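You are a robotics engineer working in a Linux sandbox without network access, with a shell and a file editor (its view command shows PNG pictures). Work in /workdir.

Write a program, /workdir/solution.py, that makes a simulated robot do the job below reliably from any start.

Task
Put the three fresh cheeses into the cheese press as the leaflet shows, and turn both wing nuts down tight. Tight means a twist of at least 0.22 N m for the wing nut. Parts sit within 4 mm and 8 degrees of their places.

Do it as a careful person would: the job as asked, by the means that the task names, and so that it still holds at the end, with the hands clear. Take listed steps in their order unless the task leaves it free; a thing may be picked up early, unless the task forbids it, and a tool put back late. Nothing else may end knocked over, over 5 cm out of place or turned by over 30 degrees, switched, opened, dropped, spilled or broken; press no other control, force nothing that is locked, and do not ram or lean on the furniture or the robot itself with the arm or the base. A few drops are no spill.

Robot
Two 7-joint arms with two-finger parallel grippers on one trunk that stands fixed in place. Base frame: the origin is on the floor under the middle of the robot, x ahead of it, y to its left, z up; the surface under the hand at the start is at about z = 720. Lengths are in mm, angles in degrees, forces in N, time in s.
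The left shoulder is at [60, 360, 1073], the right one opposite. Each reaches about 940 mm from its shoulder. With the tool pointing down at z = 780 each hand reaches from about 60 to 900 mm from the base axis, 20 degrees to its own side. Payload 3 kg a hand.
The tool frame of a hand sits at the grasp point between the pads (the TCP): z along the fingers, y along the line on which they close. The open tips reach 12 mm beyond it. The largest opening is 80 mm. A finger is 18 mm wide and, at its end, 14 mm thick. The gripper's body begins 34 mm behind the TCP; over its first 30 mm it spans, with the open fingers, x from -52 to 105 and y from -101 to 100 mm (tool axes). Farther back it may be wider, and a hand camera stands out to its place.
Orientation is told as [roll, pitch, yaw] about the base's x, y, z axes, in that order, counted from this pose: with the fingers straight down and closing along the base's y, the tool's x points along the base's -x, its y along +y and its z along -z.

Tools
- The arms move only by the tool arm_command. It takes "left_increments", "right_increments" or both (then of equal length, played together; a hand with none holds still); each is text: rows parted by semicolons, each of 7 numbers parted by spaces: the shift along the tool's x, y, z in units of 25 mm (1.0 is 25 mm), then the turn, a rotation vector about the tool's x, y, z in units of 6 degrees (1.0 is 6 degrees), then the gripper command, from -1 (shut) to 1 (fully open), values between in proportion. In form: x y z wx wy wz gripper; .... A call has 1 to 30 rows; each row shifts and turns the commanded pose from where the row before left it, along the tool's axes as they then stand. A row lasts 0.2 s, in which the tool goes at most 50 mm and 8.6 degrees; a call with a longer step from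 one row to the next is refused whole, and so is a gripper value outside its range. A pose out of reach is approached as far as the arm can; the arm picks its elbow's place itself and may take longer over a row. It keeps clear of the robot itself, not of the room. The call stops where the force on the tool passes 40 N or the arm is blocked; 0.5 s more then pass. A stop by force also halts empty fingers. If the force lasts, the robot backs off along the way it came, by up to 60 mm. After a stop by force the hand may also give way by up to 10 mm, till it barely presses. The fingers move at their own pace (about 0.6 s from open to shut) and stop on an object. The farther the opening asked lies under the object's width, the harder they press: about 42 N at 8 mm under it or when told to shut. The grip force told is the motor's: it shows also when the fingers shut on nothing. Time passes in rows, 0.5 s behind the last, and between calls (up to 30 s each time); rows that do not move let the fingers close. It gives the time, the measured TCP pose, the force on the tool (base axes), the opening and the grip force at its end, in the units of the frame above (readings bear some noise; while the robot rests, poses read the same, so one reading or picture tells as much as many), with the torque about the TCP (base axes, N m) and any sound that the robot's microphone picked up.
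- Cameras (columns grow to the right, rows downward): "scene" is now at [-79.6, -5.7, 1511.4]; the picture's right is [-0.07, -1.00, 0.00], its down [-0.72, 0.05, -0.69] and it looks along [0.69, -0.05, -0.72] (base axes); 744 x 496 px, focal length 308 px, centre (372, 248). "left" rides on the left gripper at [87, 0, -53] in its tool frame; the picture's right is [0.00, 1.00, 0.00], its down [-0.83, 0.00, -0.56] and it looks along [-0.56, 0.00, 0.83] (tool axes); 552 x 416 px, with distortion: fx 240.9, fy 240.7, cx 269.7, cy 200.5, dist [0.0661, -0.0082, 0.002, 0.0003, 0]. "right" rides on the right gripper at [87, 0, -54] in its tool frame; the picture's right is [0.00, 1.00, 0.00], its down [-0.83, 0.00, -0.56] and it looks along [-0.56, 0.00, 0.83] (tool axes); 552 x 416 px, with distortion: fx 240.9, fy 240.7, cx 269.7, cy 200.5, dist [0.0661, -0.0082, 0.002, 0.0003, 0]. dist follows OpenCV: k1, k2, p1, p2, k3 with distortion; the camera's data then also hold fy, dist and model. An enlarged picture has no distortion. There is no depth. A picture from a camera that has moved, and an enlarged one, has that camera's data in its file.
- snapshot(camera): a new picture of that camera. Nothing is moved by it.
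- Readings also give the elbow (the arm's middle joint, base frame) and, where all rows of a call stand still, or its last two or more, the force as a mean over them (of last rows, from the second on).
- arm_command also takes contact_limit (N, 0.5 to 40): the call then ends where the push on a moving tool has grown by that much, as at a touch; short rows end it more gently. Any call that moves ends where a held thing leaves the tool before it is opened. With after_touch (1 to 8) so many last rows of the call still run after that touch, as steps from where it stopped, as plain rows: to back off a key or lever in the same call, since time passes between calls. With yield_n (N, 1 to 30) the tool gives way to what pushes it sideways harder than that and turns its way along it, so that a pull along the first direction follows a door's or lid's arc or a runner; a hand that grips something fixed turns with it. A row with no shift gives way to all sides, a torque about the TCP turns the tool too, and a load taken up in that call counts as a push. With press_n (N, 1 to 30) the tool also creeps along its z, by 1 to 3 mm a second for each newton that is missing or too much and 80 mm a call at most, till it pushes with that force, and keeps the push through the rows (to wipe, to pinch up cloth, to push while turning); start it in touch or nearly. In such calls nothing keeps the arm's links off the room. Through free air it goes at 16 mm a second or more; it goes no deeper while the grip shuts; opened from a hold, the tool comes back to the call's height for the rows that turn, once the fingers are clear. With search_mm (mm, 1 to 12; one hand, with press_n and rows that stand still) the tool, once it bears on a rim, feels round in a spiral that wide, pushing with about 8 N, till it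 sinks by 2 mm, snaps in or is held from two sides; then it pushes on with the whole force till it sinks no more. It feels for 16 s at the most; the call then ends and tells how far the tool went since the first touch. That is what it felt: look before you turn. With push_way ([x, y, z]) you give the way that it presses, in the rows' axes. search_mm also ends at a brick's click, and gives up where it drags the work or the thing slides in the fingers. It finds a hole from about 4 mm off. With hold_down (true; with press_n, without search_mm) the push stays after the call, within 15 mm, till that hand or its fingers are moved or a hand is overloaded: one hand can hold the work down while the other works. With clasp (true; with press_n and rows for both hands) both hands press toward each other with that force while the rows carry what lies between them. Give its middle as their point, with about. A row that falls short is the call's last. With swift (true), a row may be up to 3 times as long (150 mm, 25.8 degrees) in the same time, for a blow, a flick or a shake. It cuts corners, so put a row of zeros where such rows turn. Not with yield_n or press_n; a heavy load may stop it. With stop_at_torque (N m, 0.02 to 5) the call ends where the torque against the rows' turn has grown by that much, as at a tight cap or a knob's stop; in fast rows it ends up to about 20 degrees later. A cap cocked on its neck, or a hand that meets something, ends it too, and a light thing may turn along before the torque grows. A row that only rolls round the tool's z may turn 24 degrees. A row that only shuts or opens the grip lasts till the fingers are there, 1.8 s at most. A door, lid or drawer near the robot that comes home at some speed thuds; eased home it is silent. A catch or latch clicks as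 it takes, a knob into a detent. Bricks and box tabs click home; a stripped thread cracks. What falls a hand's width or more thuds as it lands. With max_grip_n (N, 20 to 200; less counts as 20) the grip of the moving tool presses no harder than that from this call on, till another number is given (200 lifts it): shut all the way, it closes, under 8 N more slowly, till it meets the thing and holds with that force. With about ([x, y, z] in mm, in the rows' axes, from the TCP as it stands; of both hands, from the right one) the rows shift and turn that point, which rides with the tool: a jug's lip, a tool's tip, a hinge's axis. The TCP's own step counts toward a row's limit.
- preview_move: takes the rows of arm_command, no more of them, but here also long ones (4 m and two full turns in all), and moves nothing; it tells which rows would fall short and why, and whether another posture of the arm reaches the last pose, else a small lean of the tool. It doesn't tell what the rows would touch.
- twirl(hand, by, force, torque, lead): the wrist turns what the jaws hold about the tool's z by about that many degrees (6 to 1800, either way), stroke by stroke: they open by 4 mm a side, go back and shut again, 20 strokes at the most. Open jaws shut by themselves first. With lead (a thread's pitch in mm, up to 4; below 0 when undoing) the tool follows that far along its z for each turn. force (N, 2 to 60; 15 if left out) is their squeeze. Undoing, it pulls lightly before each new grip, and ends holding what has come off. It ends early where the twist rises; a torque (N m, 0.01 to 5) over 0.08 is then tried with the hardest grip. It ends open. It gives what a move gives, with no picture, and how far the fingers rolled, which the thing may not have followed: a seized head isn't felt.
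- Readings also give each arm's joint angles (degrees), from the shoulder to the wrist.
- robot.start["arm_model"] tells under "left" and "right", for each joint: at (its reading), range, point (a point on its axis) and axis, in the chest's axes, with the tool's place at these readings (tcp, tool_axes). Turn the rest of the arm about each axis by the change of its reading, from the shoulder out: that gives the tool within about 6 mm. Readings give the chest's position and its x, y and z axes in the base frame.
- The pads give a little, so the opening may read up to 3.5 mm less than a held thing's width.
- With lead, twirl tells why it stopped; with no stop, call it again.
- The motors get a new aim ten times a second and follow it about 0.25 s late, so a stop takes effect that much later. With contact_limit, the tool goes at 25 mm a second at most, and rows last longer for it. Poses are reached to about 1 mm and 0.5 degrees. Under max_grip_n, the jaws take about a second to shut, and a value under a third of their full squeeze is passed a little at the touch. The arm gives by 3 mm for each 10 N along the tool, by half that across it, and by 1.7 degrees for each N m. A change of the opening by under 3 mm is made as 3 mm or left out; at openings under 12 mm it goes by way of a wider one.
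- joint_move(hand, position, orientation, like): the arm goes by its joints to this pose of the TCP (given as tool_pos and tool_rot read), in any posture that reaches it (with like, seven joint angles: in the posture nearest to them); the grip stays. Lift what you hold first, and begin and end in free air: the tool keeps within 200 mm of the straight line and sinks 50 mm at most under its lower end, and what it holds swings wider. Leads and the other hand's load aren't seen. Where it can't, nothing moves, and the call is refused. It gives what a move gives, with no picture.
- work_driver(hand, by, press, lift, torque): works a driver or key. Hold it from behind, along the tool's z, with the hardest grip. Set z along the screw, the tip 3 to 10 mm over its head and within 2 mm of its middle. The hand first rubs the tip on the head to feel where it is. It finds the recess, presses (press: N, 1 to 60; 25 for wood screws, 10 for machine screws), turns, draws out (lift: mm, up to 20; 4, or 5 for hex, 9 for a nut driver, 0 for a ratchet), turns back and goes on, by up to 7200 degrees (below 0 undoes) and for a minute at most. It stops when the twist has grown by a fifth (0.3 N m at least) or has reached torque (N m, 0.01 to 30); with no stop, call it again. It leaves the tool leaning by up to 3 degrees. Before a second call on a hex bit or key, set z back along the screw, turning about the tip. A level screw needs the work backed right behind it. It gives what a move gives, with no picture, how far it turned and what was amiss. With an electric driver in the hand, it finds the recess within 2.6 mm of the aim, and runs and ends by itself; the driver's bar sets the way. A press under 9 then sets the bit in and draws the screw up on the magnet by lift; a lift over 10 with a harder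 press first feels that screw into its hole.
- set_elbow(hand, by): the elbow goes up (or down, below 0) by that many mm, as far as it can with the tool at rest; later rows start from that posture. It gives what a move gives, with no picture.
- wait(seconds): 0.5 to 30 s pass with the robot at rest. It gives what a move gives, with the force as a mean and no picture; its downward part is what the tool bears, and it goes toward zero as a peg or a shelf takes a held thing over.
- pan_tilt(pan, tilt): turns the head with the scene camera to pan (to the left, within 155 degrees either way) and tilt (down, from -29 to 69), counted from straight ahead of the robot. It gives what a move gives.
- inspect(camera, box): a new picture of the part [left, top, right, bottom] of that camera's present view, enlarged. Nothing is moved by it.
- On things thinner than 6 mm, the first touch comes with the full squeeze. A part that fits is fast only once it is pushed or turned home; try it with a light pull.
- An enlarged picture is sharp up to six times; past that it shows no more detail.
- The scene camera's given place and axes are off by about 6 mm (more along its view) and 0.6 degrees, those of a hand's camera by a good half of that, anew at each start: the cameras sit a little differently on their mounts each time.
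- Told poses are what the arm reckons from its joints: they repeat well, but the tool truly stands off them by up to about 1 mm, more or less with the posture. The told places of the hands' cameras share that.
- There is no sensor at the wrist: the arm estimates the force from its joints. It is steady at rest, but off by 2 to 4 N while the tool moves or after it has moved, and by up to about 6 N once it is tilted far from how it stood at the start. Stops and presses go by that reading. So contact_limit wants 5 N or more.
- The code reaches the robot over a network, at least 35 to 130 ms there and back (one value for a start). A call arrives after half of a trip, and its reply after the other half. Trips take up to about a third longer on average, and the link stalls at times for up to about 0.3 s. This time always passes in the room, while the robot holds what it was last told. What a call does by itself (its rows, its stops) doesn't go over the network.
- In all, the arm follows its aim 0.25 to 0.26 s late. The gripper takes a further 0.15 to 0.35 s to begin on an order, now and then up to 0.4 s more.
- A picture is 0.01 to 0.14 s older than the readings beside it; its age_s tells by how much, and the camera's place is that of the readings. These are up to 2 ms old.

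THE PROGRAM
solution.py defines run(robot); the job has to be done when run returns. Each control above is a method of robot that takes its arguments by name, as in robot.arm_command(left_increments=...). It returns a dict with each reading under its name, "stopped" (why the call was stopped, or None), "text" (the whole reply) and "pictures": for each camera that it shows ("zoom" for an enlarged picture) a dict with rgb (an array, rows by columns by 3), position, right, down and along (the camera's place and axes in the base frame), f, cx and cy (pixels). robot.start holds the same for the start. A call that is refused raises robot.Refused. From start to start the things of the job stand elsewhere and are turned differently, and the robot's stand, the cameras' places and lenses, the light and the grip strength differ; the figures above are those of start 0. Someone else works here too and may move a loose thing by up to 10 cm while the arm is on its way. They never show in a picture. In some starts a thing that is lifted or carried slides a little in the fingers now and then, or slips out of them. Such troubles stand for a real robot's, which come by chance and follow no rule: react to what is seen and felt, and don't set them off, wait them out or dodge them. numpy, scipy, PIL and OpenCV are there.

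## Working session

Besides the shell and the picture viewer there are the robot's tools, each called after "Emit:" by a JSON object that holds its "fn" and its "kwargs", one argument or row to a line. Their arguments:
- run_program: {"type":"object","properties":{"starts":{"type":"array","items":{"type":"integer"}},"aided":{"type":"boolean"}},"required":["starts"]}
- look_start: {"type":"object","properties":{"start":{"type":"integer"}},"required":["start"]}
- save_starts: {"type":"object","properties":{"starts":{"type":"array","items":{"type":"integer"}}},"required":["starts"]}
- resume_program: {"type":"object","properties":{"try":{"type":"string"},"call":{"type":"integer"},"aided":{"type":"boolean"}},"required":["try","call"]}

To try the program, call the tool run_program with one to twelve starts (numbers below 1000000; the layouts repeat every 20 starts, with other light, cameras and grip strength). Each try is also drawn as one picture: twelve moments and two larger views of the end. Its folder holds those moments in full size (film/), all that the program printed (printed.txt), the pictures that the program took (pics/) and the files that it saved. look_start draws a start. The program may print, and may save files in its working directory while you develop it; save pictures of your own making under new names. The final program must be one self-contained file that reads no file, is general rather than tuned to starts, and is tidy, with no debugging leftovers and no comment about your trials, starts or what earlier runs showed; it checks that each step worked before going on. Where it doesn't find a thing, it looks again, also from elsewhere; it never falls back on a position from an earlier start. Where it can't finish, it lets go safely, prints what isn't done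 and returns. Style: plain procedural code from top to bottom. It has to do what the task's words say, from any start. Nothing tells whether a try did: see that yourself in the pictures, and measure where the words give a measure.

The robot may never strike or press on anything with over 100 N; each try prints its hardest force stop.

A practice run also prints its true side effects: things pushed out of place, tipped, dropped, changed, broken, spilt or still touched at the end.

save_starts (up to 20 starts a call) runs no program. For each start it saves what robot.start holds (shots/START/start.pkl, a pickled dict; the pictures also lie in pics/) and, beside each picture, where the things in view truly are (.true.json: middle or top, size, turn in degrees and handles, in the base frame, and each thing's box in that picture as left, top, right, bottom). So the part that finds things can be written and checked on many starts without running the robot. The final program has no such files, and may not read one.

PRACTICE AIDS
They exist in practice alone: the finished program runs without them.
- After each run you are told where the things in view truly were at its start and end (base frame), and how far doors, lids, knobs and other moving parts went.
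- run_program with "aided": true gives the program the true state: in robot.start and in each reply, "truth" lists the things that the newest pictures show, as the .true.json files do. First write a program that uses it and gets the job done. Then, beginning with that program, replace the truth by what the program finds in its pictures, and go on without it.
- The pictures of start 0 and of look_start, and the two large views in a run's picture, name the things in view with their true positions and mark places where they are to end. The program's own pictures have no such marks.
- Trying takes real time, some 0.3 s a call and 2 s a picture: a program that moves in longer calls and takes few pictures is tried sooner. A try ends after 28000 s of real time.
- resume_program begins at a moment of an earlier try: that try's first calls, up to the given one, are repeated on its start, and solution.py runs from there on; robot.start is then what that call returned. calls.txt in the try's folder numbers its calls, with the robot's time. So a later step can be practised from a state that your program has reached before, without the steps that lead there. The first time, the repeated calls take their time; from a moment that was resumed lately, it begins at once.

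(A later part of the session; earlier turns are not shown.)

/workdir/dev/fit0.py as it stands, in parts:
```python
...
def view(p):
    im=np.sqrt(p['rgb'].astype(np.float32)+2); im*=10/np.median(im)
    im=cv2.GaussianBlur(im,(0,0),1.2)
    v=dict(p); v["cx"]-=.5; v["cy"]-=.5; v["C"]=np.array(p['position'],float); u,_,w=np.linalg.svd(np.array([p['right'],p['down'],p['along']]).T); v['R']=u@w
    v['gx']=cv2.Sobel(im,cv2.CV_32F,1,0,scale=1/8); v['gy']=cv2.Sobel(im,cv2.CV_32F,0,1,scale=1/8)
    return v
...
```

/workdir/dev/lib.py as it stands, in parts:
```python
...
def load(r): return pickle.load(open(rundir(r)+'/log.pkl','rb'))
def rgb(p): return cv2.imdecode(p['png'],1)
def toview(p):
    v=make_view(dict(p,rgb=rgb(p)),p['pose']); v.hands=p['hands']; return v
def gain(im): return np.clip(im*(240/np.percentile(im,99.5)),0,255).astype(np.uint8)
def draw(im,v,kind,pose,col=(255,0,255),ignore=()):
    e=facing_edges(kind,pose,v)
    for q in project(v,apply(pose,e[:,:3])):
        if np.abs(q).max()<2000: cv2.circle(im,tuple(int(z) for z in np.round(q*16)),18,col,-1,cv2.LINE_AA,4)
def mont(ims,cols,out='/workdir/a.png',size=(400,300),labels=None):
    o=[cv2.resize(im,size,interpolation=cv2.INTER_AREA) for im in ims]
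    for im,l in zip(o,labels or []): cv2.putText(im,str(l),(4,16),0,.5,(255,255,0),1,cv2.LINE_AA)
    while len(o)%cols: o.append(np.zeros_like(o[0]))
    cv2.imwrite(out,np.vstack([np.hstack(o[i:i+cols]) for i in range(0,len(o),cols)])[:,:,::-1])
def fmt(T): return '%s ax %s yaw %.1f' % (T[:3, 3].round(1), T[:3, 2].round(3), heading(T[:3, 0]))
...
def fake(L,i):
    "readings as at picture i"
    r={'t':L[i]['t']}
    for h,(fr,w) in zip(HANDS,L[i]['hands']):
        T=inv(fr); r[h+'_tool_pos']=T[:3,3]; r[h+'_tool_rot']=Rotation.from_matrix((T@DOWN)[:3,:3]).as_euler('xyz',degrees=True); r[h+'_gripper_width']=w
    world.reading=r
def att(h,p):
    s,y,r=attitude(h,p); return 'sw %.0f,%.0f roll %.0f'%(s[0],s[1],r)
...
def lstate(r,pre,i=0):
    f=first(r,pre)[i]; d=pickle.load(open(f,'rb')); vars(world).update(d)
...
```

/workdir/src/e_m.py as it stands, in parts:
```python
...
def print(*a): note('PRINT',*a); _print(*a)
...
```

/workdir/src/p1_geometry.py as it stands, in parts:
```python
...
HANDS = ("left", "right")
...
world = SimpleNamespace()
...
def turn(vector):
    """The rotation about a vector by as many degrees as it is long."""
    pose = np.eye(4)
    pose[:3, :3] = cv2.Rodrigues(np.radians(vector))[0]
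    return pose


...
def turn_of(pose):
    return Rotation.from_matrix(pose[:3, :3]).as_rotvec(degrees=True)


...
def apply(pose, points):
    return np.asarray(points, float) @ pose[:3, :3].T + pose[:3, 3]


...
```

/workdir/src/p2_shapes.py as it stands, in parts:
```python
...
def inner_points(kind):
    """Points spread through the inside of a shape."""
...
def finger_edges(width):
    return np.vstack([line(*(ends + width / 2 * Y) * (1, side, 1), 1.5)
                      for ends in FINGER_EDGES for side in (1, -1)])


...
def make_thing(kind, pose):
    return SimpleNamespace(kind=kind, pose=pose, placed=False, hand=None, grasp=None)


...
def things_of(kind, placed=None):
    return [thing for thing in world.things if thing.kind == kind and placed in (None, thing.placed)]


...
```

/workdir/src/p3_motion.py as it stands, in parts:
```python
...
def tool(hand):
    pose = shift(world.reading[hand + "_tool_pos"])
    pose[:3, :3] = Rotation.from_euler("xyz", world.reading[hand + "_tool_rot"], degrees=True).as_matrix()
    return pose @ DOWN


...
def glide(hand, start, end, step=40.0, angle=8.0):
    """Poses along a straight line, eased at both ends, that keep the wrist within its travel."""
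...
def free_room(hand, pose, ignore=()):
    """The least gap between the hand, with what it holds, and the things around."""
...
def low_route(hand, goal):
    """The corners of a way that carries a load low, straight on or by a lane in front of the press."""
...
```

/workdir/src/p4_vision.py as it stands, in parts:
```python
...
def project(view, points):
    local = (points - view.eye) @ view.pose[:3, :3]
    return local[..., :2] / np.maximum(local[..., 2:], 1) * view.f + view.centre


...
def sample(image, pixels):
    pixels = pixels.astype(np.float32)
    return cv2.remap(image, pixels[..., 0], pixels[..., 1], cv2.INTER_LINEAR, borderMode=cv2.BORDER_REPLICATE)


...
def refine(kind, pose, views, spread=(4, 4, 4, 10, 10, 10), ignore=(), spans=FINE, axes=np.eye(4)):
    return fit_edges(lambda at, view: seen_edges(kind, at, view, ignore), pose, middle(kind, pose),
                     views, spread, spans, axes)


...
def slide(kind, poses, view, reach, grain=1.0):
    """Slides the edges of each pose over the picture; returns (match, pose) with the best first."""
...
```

```bash
cd /workdir; grep -n "" runs/056_start145/calls.txt | sed -n '760,780p' | cut -c1-200; ls runs/056_start145/pics | tail -12
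```

```text
760:760 1214.7 s joint_move
761:761 1215.8 s arm_command
762:762 1220.2 s arm_command
763:763 1220.3 s inspect
764:764 1223.0 s arm_command
765:765 1225.3 s arm_command
766:766 1227.2 s arm_command
767:767 1228.7 s arm_command
768:768 1230.5 s arm_command
769:769 1234.9 s arm_command
770:770 1236.0 s arm_command
771:771 1240.0 s arm_command
772:772 1240.0 s inspect
773:773 1241.7 s arm_command
774:774 1245.9 s arm_command
775:775 1247.4 s arm_command
776:776 1249.0 s arm_command
777:777 1253.0 s arm_command
778:778 1253.0 s inspect
779:779 1253.9 s arm_command
780:780 1256.3 s arm_command
806_zoom.json
806_zoom.png
817_zoom.json
817_zoom.png
827_zoom.json
827_zoom.png
833_zoom.json
833_zoom.png
843_zoom.json
843_zoom.png
853_zoom.json
853_zoom.png
```

```bash
cd /workdir; export OMP_NUM_THREADS=1; cat > /tmp/a.py <<'X'
exec(open('/workdir/dev/lib.py').read())
L=load('056_start145')
idx=[i for i,p in enumerate(L) if 1180<p['t']<1310]
ims=[];lab=[]
for i in idx:
    p=L[i]; v=toview(p); im=gain(rgb(p)).copy()
    for k,pose,pl,h in p['things']:
        if k=='nut': draw(im,v,k,pose)
    ims.append(im); lab.append('%d t%.0f %s'%(i,p['t'],p['camera']))
    print(i,[(t['name'],t['centre'],t.get('turn')) for t in p['truth'] if 'nut' in t['name']])
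mont(ims,3,size=(480,360),labels=lab)
X
python3 /tmp/a.py
```

```text
144 [('wing nut', [753.0, 85.0, 871.0], None), ('wing nut', [741.0, -171.0, 871.0], None)]
145 [('wing nut', [753.0, 85.0, 871.0], None), ('wing nut', [741.0, -170.0, 870.0], None)]
146 [('wing nut', [753.0, 85.0, 871.0], None), ('wing nut', [741.0, -170.0, 870.0], None)]
147 [('wing nut', [753.0, 85.0, 871.0], None), ('wing nut', [741.0, -170.0, 870.0], None)]
148 [('wing nut', [754.0, 85.0, 871.0], None), ('wing nut', [742.0, -171.0, 870.0], None)]
149 [('wing nut', [754.0, 85.0, 871.0], None), ('wing nut', [742.0, -171.0, 870.0], None)]
```

View /workdir/a.png

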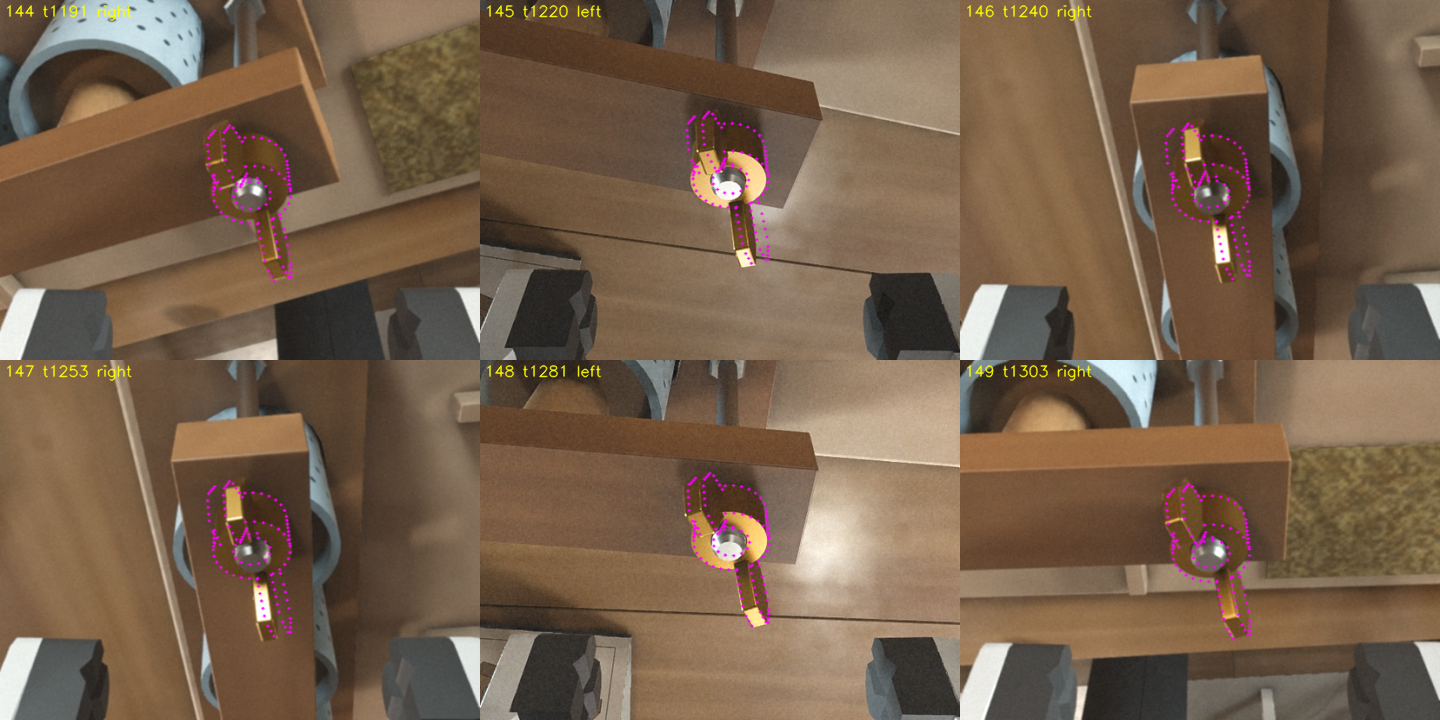

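```bash
cd /workdir; export OMP_NUM_THREADS=1; cat > /tmp/a.py <<'X'
exec(open('/workdir/dev/lib.py').read())
L=load('056_start145')
lstate('056_start145','recover_1')
for i in (146,147,149):
    p=L[i]; view=toview(p)
    world.things=[make_thing(k,pose) for k,pose,pl,h in p['things']]
    for t,(k,pose,pl,h) in zip(world.things,p['things']): t.placed=pl
    nut=min(things_of('nut'),key=lambda t:t.pose[1,3])
    poses = [nut.pose @ turn(spin * Z) for spin in range(-90, 90, 10)]
    for m,pose in slide('nut',poses,view,12)[:5]:
        q,s=refine('nut',pose,[view],(2, 2, 1.5, 0.1, 0.1, 5),[nut])
        colours = sample(view.rgb, project(view, apply(q, inner_points('nut')))[None])[0] + 1.0
        print(i,round(m,2),(pose-nut.pose)[:3,3].round(1),turn_of(pose@inv(nut.pose)).round(),round(s,2),(q-nut.pose)[:3,3].round(1),turn_of(q@inv(nut.pose)).round(),np.median(colours[:, 2] / colours[:, 0]))
    q,s=refine('nut',nut.pose,[view],(2, 2, 1.5, 0.1, 0.1, 5),[nut]); print('  plain',s,turn_of(q@inv(nut.pose)).round())
X
python3 /tmp/a.py
```

```text
146 0.38 [-2.2 -1.1  0. ] [ 0.  0. -0.] 0.41 [-2.5 -0.   0.8] [ 0. -0. -4.] 0.4672043010752688
146 0.37 [-0.7  2.9  0. ] [ 0. -0. 10.] 0.45 [-0.4  0.5 -0.7] [-0. -0.  6.] 0.4727941176470588
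146 0.35 [4.6 3.5 0. ] [ -0.   0. -20.] 0.34 [ 2.6  3.8 -0.3] [  0.  -0. -16.] 0.46283960292580983
146 0.35 [0.2 1.4 0. ] [ -0.   0. -30.] 0.43 [-0.3 -0.  -0.2] [ -0.   0. -28.] 0.41106719367588934
146 0.34 [5.6 3.4 0. ] [ -0.   0. -10.] 0.32 [ 4.2  2.5 -0.3] [ -0.  -0. -12.] 0.47619047619047616
  plain 0.5342266812569821 [-0.  0. -0.]
147 0.37 [-2.   0.3  0. ] [ 0.  0. -0.] 0.73 [-0.3 -0.   0.1] [  0.   0. -10.] 0.4522336227308603
147 0.36 [-1.9  1.7  0. ] [ 0. -0. 10.] 0.55 [-0.3  0.2 -0.1] [-0.  0. -0.] 0.4347923379878267
147 0.34 [4.4 2.2 0. ] [ -0.   0. -20.] 0.3 [2.7 3.5 0.2] [  0.  -0. -17.] 0.4815730337078652
147 0.34 [5.6 3.4 0. ] [ -0.   0. -10.] 0.31 [ 3.6  3.  -0. ] [  0.   0. -10.] 0.47448713943559306
147 0.34 [1.2 1.2 0. ] [ -0.   0. -40.] 0.39 [-0.3  0.2 -0.1] [ -0.   0. -34.] 0.43236642743221687
  plain 0.5526412477211842 [-0.  0. -0.]
149 0.38 [ 1.4 -0.1  0. ] [ 0.  0. -0.] 0.76 [1.6 0.4 0.3] [-0. -0.  1.] 0.36363636363636365
149 0.35 [-1.4  0.1  0. ] [ 0. -0. 10.] 0.37 [-1.9  0.8  0.1] [ 0. -0.  6.] 0.3617149758454106
149 0.33 [0.2 2.  0. ] [ -0.   0. -10.] 0.76 [1.5 0.4 0.1] [-0. -0.  1.] 0.36363636363636365
149 0.31 [-2.4  4.3  0. ] [ -0.   0. -20.] 0.22 [-2.8  5.7  0.5] [  0.   0. -27.] 0.40674603174603174
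149 0.3 [-0.1 -1.   0. ] [ 0. -0. 20.] 0.39 [-0.4 -0.  -1.4] [ 0. -0. 14.] 0.4050632911392405
  plain 0.7557210474424713 [-0. -0.  1.]
```

```bash
cd /workdir; export OMP_NUM_THREADS=1; sed -n '100,116p' runs/056_start149/calls.txt; cat > /tmp/a.py <<'X'
exec(open('/workdir/dev/lib.py').read())
L=load('056_start149')
ims=[];lab=[]
for i in (30,31,32,33):
    p=L[i]; v=toview(p); im=gain(rgb(p)).copy()
    for k,pose,pl,h in p['things']:
        if h: draw(im,v,k,pose); print(i,k,fmt(pose))
    print(i,fmt(inv(p['hands'][0][0])))
    ims.append(im); lab.append('%d t%.0f %s'%(i,p['t'],p['camera']))
    print([(t['name'],t['centre'],t.get('tilt')) for t in p['truth']])
mont(ims,2,size=(600,450),labels=lab)
p=L[31]
lstate('056_start149','put_in_mould_-78')
fake(L,31)
world.things=[make_thing(k,pose) for k,pose,pl,h in p['things']]
for t,(k,pose,pl,h) in zip(world.things,p['things']):
    t.placed=pl; t.hand=h
    if h: t.grasp=inv(tool(h))@pose
    print(k,fmt(pose))
goal=inv(L[32]['hands'][0][0])
print('goal',fmt(goal))
path=[tool('left')]
for c in low_route('left',goal):
    if not np.allclose(c,path[-1],atol=1e-3): path+=glide('left',path[-1],c,34)
for i,q in enumerate(path): print(i,q[:3,3].round(),att('left',q),round(free_room('left',q),1))
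X
python3 /tmp/a.py
```

```text
100 151.2 s arm_command
101 152.0 s arm_command
102 152.8 s arm_command
103 155.6 s arm_command
104 157.2 s arm_command
105 158.6 s wait
106 160.2 s arm_command
107 160.2 s inspect
108 160.6 s preview_move
109 165.4 s arm_command
110 166.4 s arm_command
111 173.9 s arm_command
112 174.0 s inspect
113 175.8 s arm_command
114 176.6 s arm_command
115 177.4 s arm_command
116 178.2 s arm_command
30 [703.9 376.4 805.4] ax [ 0.23 -0.35 -0.91] yaw 122.9
[('press bed', [749.0, -53.0, 802.0], 0), ('cheese mould', [709.0, 364.0, 761.0], 0), ('fresh cheese', [674.0, -487.0, 745.0], 15), ('wooden follower', [751.0, 258.0, 751.0], 0), ('cheese mould', [581.0, 387.0, 756.0], 12), ('fresh cheese', [589.0, -319.0, 745.0], 16), ('wooden follower', [854.0, 177.0, 746.0], 14), ('cheese mould', [677.0, 211.0, 761.0], 0), ('fresh cheese', [729.0, -335.0, 751.0], 3), ('wooden follower', [856.0, 348.0, 746.0], 13), ('press beam', [560.0, -1.0, 729.0], 0), ('wing nut', [773.0, -454.0, 739.0], 90), ('wing nut', [825.0, -399.0, 739.0], 90), ('wrapped cheese', [595.0, -720.0, 740.0], 0), ('draining board', [720.0, -40.0, 731.0], 0), ('pasta box', [690.0, -740.0, 750.0], 0)]
31 mould [708.8 365.8 754.3] ax [ 0. -0.  1.] yaw 3.0
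31 [709.  365.5 806.6] ax [ 0.23 -0.36 -0.91] yaw 123.0
[('press bed', [749.0, -53.0, 802.0], 0), ('cheese mould', [709.0, 364.0, 785.0], 0), ('fresh cheese', [674.0, -487.0, 745.0], 15), ('wooden follower', [751.0, 258.0, 751.0], 0), ('cheese mould', [581.0, 387.0, 756.0], 12), ('fresh cheese', [589.0, -319.0, 745.0], 16), ('wooden follower', [854.0, 177.0, 746.0], 14), ('cheese mould', [677.0, 211.0, 761.0], 0), ('fresh cheese', [729.0, -335.0, 751.0], 3), ('wooden follower', [856.0, 348.0, 746.0], 13), ('press beam', [560.0, -1.0, 729.0], 0), ('wing nut', [773.0, -454.0, 739.0], 90), ('wing nut', [825.0, -399.0, 739.0], 90), ('wrapped cheese', [595.0, -720.0, 740.0], 0), ('draining board', [720.0, -40.0, 731.0], 0), ('pasta box', [690.0, -740.0, 750.0], 0)]
32 mould [ 744.8 -130.2  770.9] ax [-0. -0.  1.] yaw 26.5
32 [ 745.1 -130.9  823.1] ax [ 0.35 -0.23 -0.91] yaw 146.5
[('press bed', [749.0, -53.0, 802.0], 0), ('cheese mould', [745.0, -132.0, 816.0], 3), ('fresh cheese', [674.0, -487.0, 745.0], 15), ('wooden follower', [751.0, 258.0, 751.0], 0), ('cheese mould', [581.0, 387.0, 756.0], 12), ('fresh cheese', [589.0, -319.0, 745.0], 16), ('wooden follower', [854.0, 177.0, 746.0], 14), ('cheese mould', [676.0, 207.0, 761.0], 0), ('fresh cheese', [729.0, -335.0, 751.0], 3), ('wooden follower', [856.0, 348.0, 746.0], 13), ('press beam', [560.0, -1.0, 729.0], 0), ('wing nut', [773.0, -454.0, 739.0], 90), ('wing nut', [825.0, -399.0, 739.0], 90), ('draining board', [720.0, -40.0, 731.0], 0), ('cheese press leaflet', [996.0, -259.0, 853.0], 0), ('wrapped cheese', [595.0, -720.0, 740.0], 0)]
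33 mould [ 743.6 -129.7  770.4] ax [ 0. -0.  1.] yaw 26.3
33 [ 744.  -130.2  809.4] ax [ 0.37 -0.25 -0.89] yaw 146.9
[('press bed', [749.0, -53.0, 802.0], 0), ('cheese mould', [744.0, -132.0, 802.0], 1), ('fresh cheese', [674.0, -487.0, 745.0], 15), ('wooden follower', [751.0, 258.0, 751.0], 0), ('cheese mould', [581.0, 387.0, 756.0], 12), ('fresh cheese', [589.0, -319.0, 745.0], 16), ('wooden follower', [854.0, 177.0, 746.0], 14), ('cheese mould', [676.0, 207.0, 761.0], 0), ('fresh cheese', [729.0, -335.0, 751.0], 3), ('wooden follower', [856.0, 348.0, 746.0], 13), ('press beam', [560.0, -1.0, 729.0], 0), ('wing nut', [773.0, -454.0, 739.0], 90), ('wing nut', [825.0, -399.0, 739.0], 90), ('draining board', [720.0, -40.0, 731.0], 0), ('cheese press leaflet', [996.0, -259.0, 853.0], 0), ('wrapped cheese', [595.0, -720.0, 740.0], 0)]
bed [749.5 -52.5 730. ] ax [ 0. -0.  1.] yaw -3.6
beam [561.    0.4 720. ] ax [-0.  0.  1.] yaw -0.1
board [721.  -39.8 720. ] ax [-0.  0.  1.] yaw -0.1
leaflet [1007.6 -271.3  720. ] ax [0. 0. 1.] yaw -1.7
mould [708.8 365.8 754.3] ax [ 0. -0.  1.] yaw 3.0
mould [587.9 386.6 726.5] ax [-0.2   0.04  0.98] yaw -6.1
mould [623.3 260.3 731. ] ax [-0. -0.  1.] yaw 6.1
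cheese [ 728.7 -335.1  730.6] ax [0.05 0.   1.  ] yaw 3.6
cheese [ 594.8 -318.6  725.9] ax [-0.28 -0.    0.96] yaw -1.8
cheese [ 674.4 -482.   725.2] ax [ 0.   -0.26  0.97] yaw -2.7
follower [751.9 260.9 729.4] ax [ 0.01 -0.01  1.  ] yaw -5.6
follower [851.9 350.2 725.4] ax [0.24 0.   0.97] yaw 0.2
follower [850.3 179.5 726.4] ax [0.25 0.   0.97] yaw -0.1
nut [ 834.2 -404.7  734.4] ax [-0.77  0.64  0.08] yaw -130.5
nut [ 772.3 -465.6  733.1] ax [0.01 1.   0.03] yaw -179.4
goal [ 745.1 -130.9  823.1] ax [ 0.35 -0.23 -0.91] yaw 146.5
0 [709. 365. 807.] sw -21,-14 roll -12 27.3
1 [708. 357. 807.] sw -21,-14 roll -11 27.3
2 [705. 339. 797.] sw -21,-14 roll -9 18.0
3 [702. 321. 810.] sw -20,-14 roll -6 26.4
4 [699. 303. 830.] sw -20,-15 roll -4 26.3
5 [696. 286. 855.] sw -20,-15 roll -2 21.5
6 [694. 268. 857.] sw -20,-15 roll 1 18.5
7 [691. 250. 857.] sw -19,-15 roll 3 17.1
8 [688. 233. 857.] sw -19,-16 roll 6 18.2
9 [685. 215. 856.] sw -19,-16 roll 8 21.2
10 [682. 197. 831.] sw -19,-16 roll 11 25.8
11 [680. 179. 811.] sw -18,-16 roll 13 18.0
12 [677. 162. 811.] sw -18,-17 roll 15 18.1
13 [674. 144. 811.] sw -18,-17 roll 18 18.1
14 [671. 126. 811.] sw -18,-17 roll 20 19.4
15 [668. 108. 802.] sw -17,-17 roll 23 14.5
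16 [666.  91. 806.] sw -17,-18 roll 25 15.4
17 [663.  73. 806.] sw -17,-18 roll 27 14.8
18 [660.  55. 807.] sw -17,-18 roll 30 15.3
19 [657.  37. 807.] sw -16,-18 roll 32 15.4
20 [654.  20. 807.] sw -16,-19 roll 34 15.2
21 [652.   2. 806.] sw -16,-19 roll 36 17.0
22 [649. -16. 803.] sw -16,-19 roll 39 23.9
23 [646. -33. 798.] sw -15,-20 roll 41 18.0
24 [643. -51. 797.] sw -15,-20 roll 43 18.0
25 [640. -69. 808.] sw -15,-20 roll 45 26.7
26 [638. -87. 808.] sw -14,-20 roll 47 16.7
27 [ 635. -104.  808.] sw -14,-21 roll 49 16.4
28 [ 632. -122.  806.] sw -14,-21 roll 51 14.9
29 [ 631. -131.  806.] sw -14,-21 roll 52 14.3
30 [ 639. -131.  822.] sw -14,-21 roll 52 29.9
31 [ 655. -131.  829.] sw -14,-21 roll 51 21.5
32 [ 671. -131.  829.] sw -14,-21 roll 50 18.0
33 [ 688. -131.  829.] sw -14,-21 roll 50 18.0
34 [ 704. -131.  829.] sw -14,-21 roll 49 18.0
35 [ 721. -131.  829.] sw -14,-21 roll 48 18.0
36 [ 737. -131.  829.] sw -14,-21 roll 47 13.9
37 [ 745. -131.  825.] sw -14,-21 roll 47 7.0
38 [ 745. -131.  823.] sw -14,-21 roll 47 7.0
```

View /workdir/a.png

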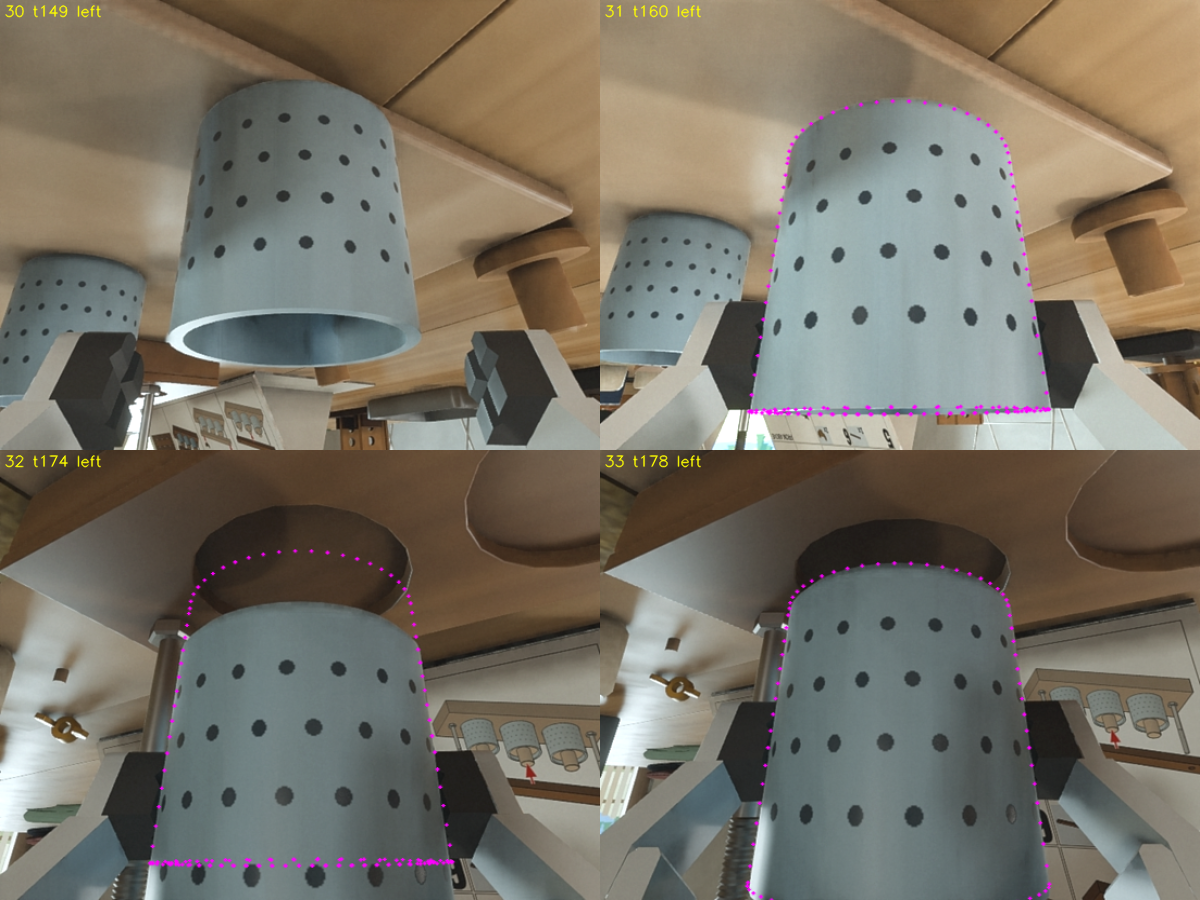

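```bash
cd /workdir; export OMP_NUM_THREADS=1; grep -E "beam" runs/056_start144/notes.txt | cut -c1-200; awk '$1>590 && $1<726' runs/056_start144/notes.txt | cut -c1-200; grep -h -A8 "choose ->('board', 0) .* beam" runs/056_start*/notes.txt | grep fit_load | cut -c1-150; cat > /tmp/a.py <<'X'
exec(open('/workdir/dev/lib.py').read())
L=load('056_start144')
ims=[];lab=[]
for i in (24,25,26,27,28):
    p=L[i]; v=toview(p); im=gain(rgb(p)).copy()
    for k,pose,pl,h in p['things']:
        if k=='beam': draw(im,v,k,pose); print(i,k,fmt(pose))
    ims.append(im); lab.append('%d t%.0f %s'%(i,p['t'],p['camera']))
    print([(t['name'],t['centre'],t.get('tilt')) for t in p['truth'] if 'beam' in t['name']])
mont(ims,3,size=(520,390),labels=lab)
X
python3 /tmp/a.py
```

```text
  40.7 find_press ERR [ -2.2  -0.5 -56. ] tilt 0.0/0 beam ERR [-0.7 -0.4  0. ] tilt 0.0/0 beyond 38
  72.9 SAVE clear_beam_away__63 call 63
 107.5 choose ->('board', 0) left beam at [697. -90. 742.] lean 0 hold [ 0.  0. 14.] 0 w 32 sw -0,0 roll -9 cpu 40
 116.2 examine beam #23 0.72 d [-1.7 -0.7 -0. ] [ 0.2  0.1 -0.8] ERR [-2.5 -1.1 -0. ] tilt 0.2/0
 118.0 examine beam #24 0.75 d [ 0.2  0.  -0. ] [-0.1 -0.1  0.1] ERR [-2.3 -1.1 -0. ] tilt 0.1/0
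 593.9 SAVE put_in_beam_408 call 408
 593.9 choose beam->('bed', 0) none cpu 86
 593.9 choose beam->('bed', 0) none cpu 86
 593.9 choose ->('board', 0) left beam at [608. 290. 720.] lean 0 hold [ 0.  0. 14.] 0 w 32 sw -0,-0 roll -38 cpu 86
 601.5 PRINT put the beam on: a beam is not where it was
 647.4 find_beam 0.54 ERR [-1.6 -0.5 -0.5] tilt 0.0/0
 647.4 SAVE put_in_beam_436 call 436
 647.4 choose beam->('bed', 0) none cpu 93
 647.4 choose beam->('bed', 0) none cpu 93
 647.4 choose ->('board', 0) left beam at [605. 286. 719.] lean 0 hold [ 0.  0. 14.] 0 w 32 sw 0,0 roll -40 cpu 94
 652.6 examine beam #101 0.75 d [-0.5 -0.2  0. ] [-0.  -0.1 -0.2] ERR [-2.1 -0.7 -0.5] tilt 0.1/0
 654.1 examine beam #102 0.70 d [-0.3 -0.2 -0. ] [ 0.1  0.  -0. ] ERR [-2.4 -0.9 -0.5] tilt 0.1/0
 688.2 choose ->('bed', 0) right beam at [608.  10. 720.] lean 0 hold [ -0. -47.  14.] 0 w 32 sw -0,-0 roll 15 cpu 95
 694.7 examine beam #107 0.61 d [ 2.3  2.  -0. ] [ 0.2 -0.1  0.4] ERR [-0.5  0.8 -0. ] tilt 0.2/0
 696.4 examine beam #108 0.62 d [ 0.  -0.1 -0. ] [0.2 0.1 0.1] ERR [-0.5  0.6 -0. ] tilt 0.4/0
 593.9 sits_right True ERR [ 0.2  0.8 -0. ] tilt 0.0/0
 593.9 SAVE put_in_beam_408 call 408
 593.9 real 787
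 593.9 choose beam->('bed', 0) none cpu 86
 593.9 choose beam->('bed', 0) none cpu 86
 593.9 choose ->('board', 0) left beam at [608. 290. 720.] lean 0 hold [ 0.  0. 14.] 0 w 32 sw -0,-0 roll -38 cpu 86
 601.5 PRINT put the beam on: a beam is not where it was
 601.5 SAVE recover_1_412 call 412
 601.5 real 805
 647.4 find_beam 0.54 ERR [-1.6 -0.5 -0.5] tilt 0.0/0
 647.4 SAVE put_in_beam_436 call 436
 647.4 real 914
 647.4 choose beam->('bed', 0) none cpu 93
 647.4 choose beam->('bed', 0) none cpu 93
 647.4 choose ->('board', 0) left beam at [605. 286. 719.] lean 0 hold [ 0.  0. 14.] 0 w 32 sw 0,0 roll -40 cpu 94
 652.6 examine beam #101 0.75 d [-0.5 -0.2  0. ] [-0.  -0.1 -0.2] ERR [-2.1 -0.7 -0.5] tilt 0.1/0
 654.1 examine beam #102 0.70 d [-0.3 -0.2 -0. ] [ 0.1  0.  -0. ] ERR [-2.4 -0.9 -0.5] tilt 0.1/0
 660.2 reach_for [ 0.4 -0.5  0.2] F [0.3, -0.4, 1.0]
 663.2 grip 31.7 36.4
 664.8 fit_load #103 0.70 d [-2.2  0.5 -0.7] [ 0.  -0.1 -0.1] ERR [-2.6 -0.3 -1. ] tilt 0.2/1
 670.1 fit_load #105 0.70 d [0.2 0.  0.9] [0.3 0.  0.1] ERR [-2.1 -0.5 -0.8] tilt 0.5/0
 670.1 line_up sw -0,0 roll -12
 682.2   POSTURE left [-139.   43.  121.  148.  -40.   65.   10.] [432.3, 500.4, 1019.8]
 683.8   POSTURE left [-139.   43.  121.  148.  -40.   65.   10.] [432.3, 500.5, 1019.8]
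 688.2   joint_move left [-139.   43.  121.  148.  -40.   65.   10.] -> [-28. -23.   7. 150.   4.  52. -24.] [430.1, 500.3, 1019.8] 4.4s
 688.2 choose ->('bed', 0) right beam at [608.  10. 720.] lean 0 hold [ -0. -47.  14.] 0 w 32 sw -0,-0 roll 15 cpu 95
 694.7 examine beam #107 0.61 d [ 2.3  2.  -0. ] [ 0.2 -0.1  0.4] ERR [-0.5  0.8 -0. ] tilt 0.2/0
 696.4 examine beam #108 0.62 d [ 0.  -0.1 -0. ] [0.2 0.1 0.1] ERR [-0.5  0.6 -0. ] tilt 0.4/0
 702.4 reach_for [0.8 0.6 0.4] F [-0.9, -1.5, 1.6]
 705.3 grip 31.7 35.7
 706.9 fit_load #109 0.85 d [-0.1 -0.8 -1.2] [-0.5  0.2  0. ] ERR [-0.1 -0.  -0.9] tilt 0.2/0
 711.2 fit_rods 1.00 d [0.3 0.2 0. ] [ 0.   0.  -0.1]
 714.7 fit_load #113 0.81 d [-0.4  0.3  0.3] [ 0.   0.2 -0. ] ERR [-0.2  0.7 -1. ] tilt 0.2/0
 714.7 fit_rods 1.00 d [0.3 0.2 0. ] [-0.  0.  0.]
 718.0 line_up sw 0,-0 roll 30
 722.2 fit_load #115 0.72 d [ 0.  -0.   0.2] [-0.2 -0.   0.2] ERR [-0.5  0.3 -0.8] tilt 0.2/0
 122.0 fit_load #25 0.77 d [-0.1 -0.1  0.6] [-0.4 -0.  -0. ] ERR [ 0.4  2.3 -0.9] tilt 0.5/4
 124.7 fit_load #27 0.66 d [-0.4  0.2 -0.6] [ 1.2 -0.1 -0.2] ERR [-0.1  1.8 -1.6] tilt 1.1/4
 122.3 fit_load #25 0.70 d [-0.2  0.   1.8] [ 0.2 -0.   0.1] ERR [0.7 2.4 0.2] tilt 0.0/6
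 125.2 fit_load #27 0.66 d [-0.  -0.1  0.2] [-0.4  0.  -0.1] ERR [0.7 2.2 0.2] tilt 0.4/6
 122.7 fit_load #25 0.71 d [-0.6 -0.1  0.5] [-0.  -0.1  0.1] ERR [0.7 1.6 0.4] tilt 0.2/3
 125.8 fit_load #27 0.66 d [ 0.3 -0.   0.3] [-0.5  0.1  0. ] ERR [0.6 0.7 0. ] tilt 0.3/3
 117.6 fit_load #25 0.68 d [ 0.4  0.  -0.5] [0.  0.1 0.4] ERR [0.1 0.8 0.1] tilt 0.3/3
 120.6 fit_load #27 0.69 d [ 0.1 -0.  -0.4] [-0.1  0.  -0.1] ERR [ 0.6  1.  -1.3] tilt 0.2/3
 128.5 fit_load #25 0.58 d [-0.2 -0.3  7.2] [-1.9 -0.   0.4] ERR [ 0.1 -0.9  6.6] tilt 1.8/0
 136.3 fit_load #27 0.52 d [1.8 4.4 6.5] [-8.7  0.2  2.3] ERR [ 1.3  5.  13.2] tilt 9.1/1
 664.8 fit_load #103 0.70 d [-2.2  0.5 -0.7] [ 0.  -0.1 -0.1] ERR [-2.6 -0.3 -1. ] tilt 0.2/1
 670.1 fit_load #105 0.70 d [0.2 0.  0.9] [0.3 0.  0.1] ERR [-2.1 -0.5 -0.8] tilt 0.5/0
 115.8 fit_load #25 0.76 d [-0.   0.1  0.4] [ 0.4 -0.   0.4] ERR [-0.3  2.2 -1.4] tilt 0.5/6
 118.5 fit_load #27 0.74 d [ 0.2 -0.  -0.2] [-0.  0. -0.] ERR [-0.2  1.6 -1.3] tilt 0.5/6
 134.9 fit_load #25 0.83 d [-0.8  0.1 -0.7] [-0.3 -0.1 -0. ] ERR [-1.8 -1.4 -0.4] tilt 0.3/0
 141.5 fit_load #27 0.80 d [-0.2  0.2  0. ] [ 0.1  0.  -0.1] ERR [-1.7 -1.2 -0.2] tilt 0.2/0
 129.7 fit_load #25 0.68 d [ 0.5 -0.   1. ] [-0.5  0.1  0. ] ERR [ 1.   1.9 -0.4] tilt 0.3/4
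 133.0 fit_load #27 0.68 d [-0.1 -0.   0.3] [ 0.  -0.   0.1] ERR [0.4 1.9 0.2] tilt 0.4/4
 129.0 fit_load #25 0.68 d [ 0.7 -0.1  0.7] [-0.4  0.1 -0.2] ERR [ 0.6 -0.9  0.6] tilt 5.6/2
 131.6 fit_load #27 0.61 d [ 0.1 -0.  -0.9] [0.  0.  0.2] ERR [ 0.6 -1.1 -0.6] tilt 0.2/4
 131.1 fit_load #25 0.71 d [ 0.3 -0.1  1.3] [-0.5  0.1  0.3] ERR [0.8 1.1 0.2] tilt 5.3/4
 133.9 fit_load #27 0.70 d [0.2 0.  0.1] [0.1 0.  0.1] ERR [0.8 1.5 0.9] tilt 0.3/1
 116.4 fit_load #25 0.79 d [-0.3  0.5  0. ] [-0.2 -0.2 -0.2] ERR [ 0.2  0.1 -0.1] tilt 0.2/0
 119.2 fit_load #27 0.75 d [ 0.  -0.3  0.1] [-0.1  0.   0.1] ERR [0.2 0.2 0.2] tilt 0.2/0
 123.0 fit_load #25 0.71 d [-1.5 -0.   1.5] [ 0.1 -0.2 -0.1] ERR [-1.8 -1.8  0.1] tilt 0.2/5
 126.7 fit_load #27 0.72 d [-0.2  0.   0.5] [ 0.2 -0.  -0. ] ERR [-1.7 -2.3  0.4] tilt 0.2/4
24 beam [695.5 -91.1 742. ] ax [ 0. -0.  1.] yaw -0.1
[('press beam', [698.0, -90.0, 751.0], 0)]
25 beam [696.3 -90.9 766.5] ax [ 0. -0.  1.] yaw -0.0
[('press beam', [696.0, -90.0, 776.0], 0)]
26 beam [696.3 -90.9 766.5] ax [ 0. -0.  1.] yaw -0.0
[('press beam', [696.0, -90.0, 776.0], 0)]
27 beam [605.5 289.1 729.8] ax [0.   0.01 1.  ] yaw 0.3
[('press beam', [606.0, 290.0, 732.0], 1)]
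28 beam [605.5 289.1 729.8] ax [0.   0.01 1.  ] yaw 0.3
[('press beam', [606.0, 290.0, 732.0], 1)]
```

View /workdir/a.png

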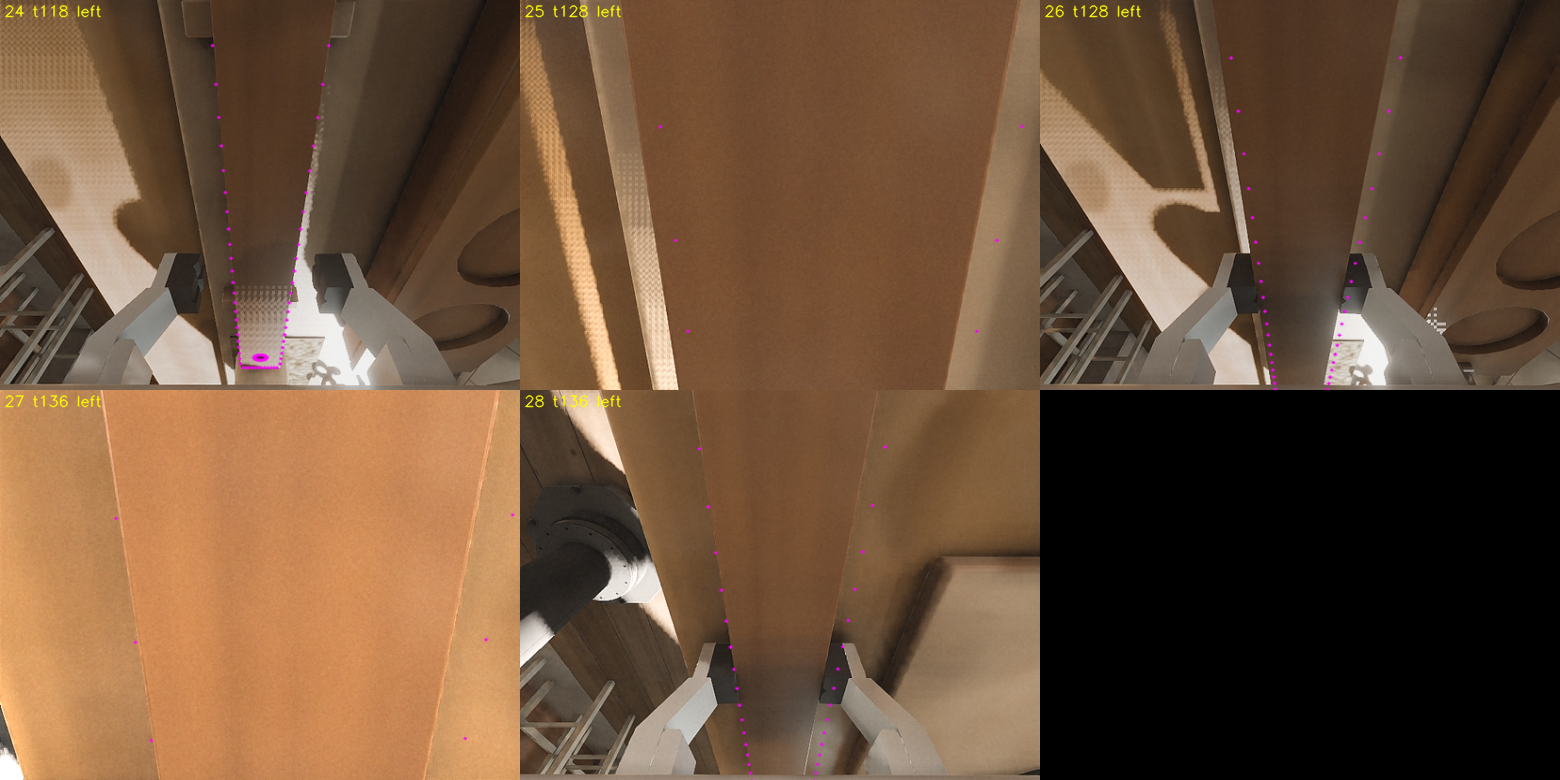

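```bash
cd /workdir; export OMP_NUM_THREADS=1; cat > /tmp/a.py <<'X'
exec(open('/workdir/dev/lib.py').read())
for s in range(140,152):
    lstate('056_start%d'%s,'clear_beam')
    print(s,[(world.correction[h][:3,3].round(1),turn_of(world.correction[h]).round(2)) for h in HANDS])
L=load('056_start144'); lstate('056_start144','clear_beam')
ims=[];lab=[]
for i in (0,1,2,3,26,28):
    p=L[i]; v=toview(p); im=gain(rgb(p)).copy()
    h=p['camera']; fr,w=p['hands'][HANDS.index(h)]
    v.pose=world.mount[h]@world.correction[h]; v.eye=v.pose[:3,3]
    for q in project(v,finger_edges(w)[:,:3]):
        if np.abs(q).max()<2000: cv2.circle(im,tuple(int(z) for z in np.round(q*16)),18,(255,0,255),-1,cv2.LINE_AA,4)
    ims.append(im); lab.append('%d t%.0f %s w%.1f'%(i,p['t'],p['camera'],w))
mont(ims,3,size=(552,416),labels=lab)
X
python3 /tmp/a.py; grep -n "def finger_edges" -A22 src/p2_shapes.py
```

```text
140 [(array([ 3.2, -1.4,  1.6]), array([-0.12, -0.14, -0.36])), (array([-1.6,  1.1,  0.1]), array([ 0.03, -0.14,  0.08]))]
141 [(array([-0.7, -1.1,  0.6]), array([ 0.08, -0.07,  0.4 ])), (array([ 4.3, -3.5, -3.6]), array([ 0.1 , -0.13,  0.02]))]
142 [(array([-0.6, -0.3,  3. ]), array([-0.31, -0.15,  0.16])), (array([-2.5,  1.4, -4.4]), array([ 0.22, -0.33, -0.28]))]
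143 [(array([ 0.4, -1. , -1.9]), array([0.23, 0.01, 0.16])), (array([0.7, 2.2, 2. ]), array([ 0.06, -0.06, -0.01]))]
144 [(array([-3.5,  3.4,  1.2]), array([-0.08,  0.06, -0.06])), (array([-2.3,  1.5,  4.9]), array([ 0.04, -0.04, -0.01]))]
145 [(array([-2. , -1. , -4.4]), array([-0.04, -0.24, -0.3 ])), (array([-2.3, -2.2, -0.9]), array([-0.05,  0.12,  0.21]))]
146 [(array([ 0.1, -0.6, -2.4]), array([ 0.19, -0.31, -0.19])), (array([-1.8,  0.3,  4. ]), array([-0.04,  0.11,  0.32]))]
147 [(array([ -1.6,   2. , -10. ]), array([ 0.03,  0.01, -0.13])), (array([ 0.7, -2.3, -2.2]), array([-0.18,  0.33, -0.23]))]
148 [(array([-2.5,  2.7, -2.4]), array([ 0.15,  0.15, -0.1 ])), (array([-2.7, -0.6, -3.1]), array([-0.03, -0.15, -0.34]))]
149 [(array([-0.5, -0.6, -1.5]), array([0.04, 0.21, 0.24])), (array([-2.5,  1.6, -0.3]), array([0.05, 0.11, 0.31]))]
150 [(array([3.1, 4.2, 0.2]), array([-0.02, -0.05,  0.19])), (array([ 2.4, -2.6, -2.2]), array([ 0.03, -0.02, -0.21]))]
151 [(array([-4.7,  4.8, -1. ]), array([-0.01, -0.31, -0.2 ])), (array([1.2, 2.3, 7.6]), array([0.02, 0.13, 0.34]))]
172:def finger_edges(width):
173-    return np.vstack([line(*(ends + width / 2 * Y) * (1, side, 1), 1.5)
174-                      for ends in FINGER_EDGES for side in (1, -1)])
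175-
176-
177-def box_skin(boxes, spacing):
178-    """Points that cover the faces of boxes."""
179-    skins = []
180-    for low, high in boxes:
181-        ticks = [np.linspace(a, b, int(np.ceil((b - a) / spacing)) + 1) for a, b in zip(low, high)]
182-        grid = np.stack(np.meshgrid(*ticks), axis=-1).reshape(-1, 3)
183-        skins.append(grid[(np.isclose(grid, low) | np.isclose(grid, high)).any(1)])
184-    return np.vstack(skins)
185-
186-
187-@lru_cache(maxsize=None)
188-def hand_skin(width):
189-    """Points on the fingers, and points on the rest of the hand."""
190-    fingers = finger_boxes(width)
191-    tips = fingers[:, 0, 2] >= -6
192-    return (np.vstack([box_skin(fingers[tips], 4), box_skin(fingers[~tips], 9)]),
193-            np.vstack([box_skin(BODY_BOXES[:-1], 10), box_skin(BODY_BOXES[-1:], 25)]))
194-
```

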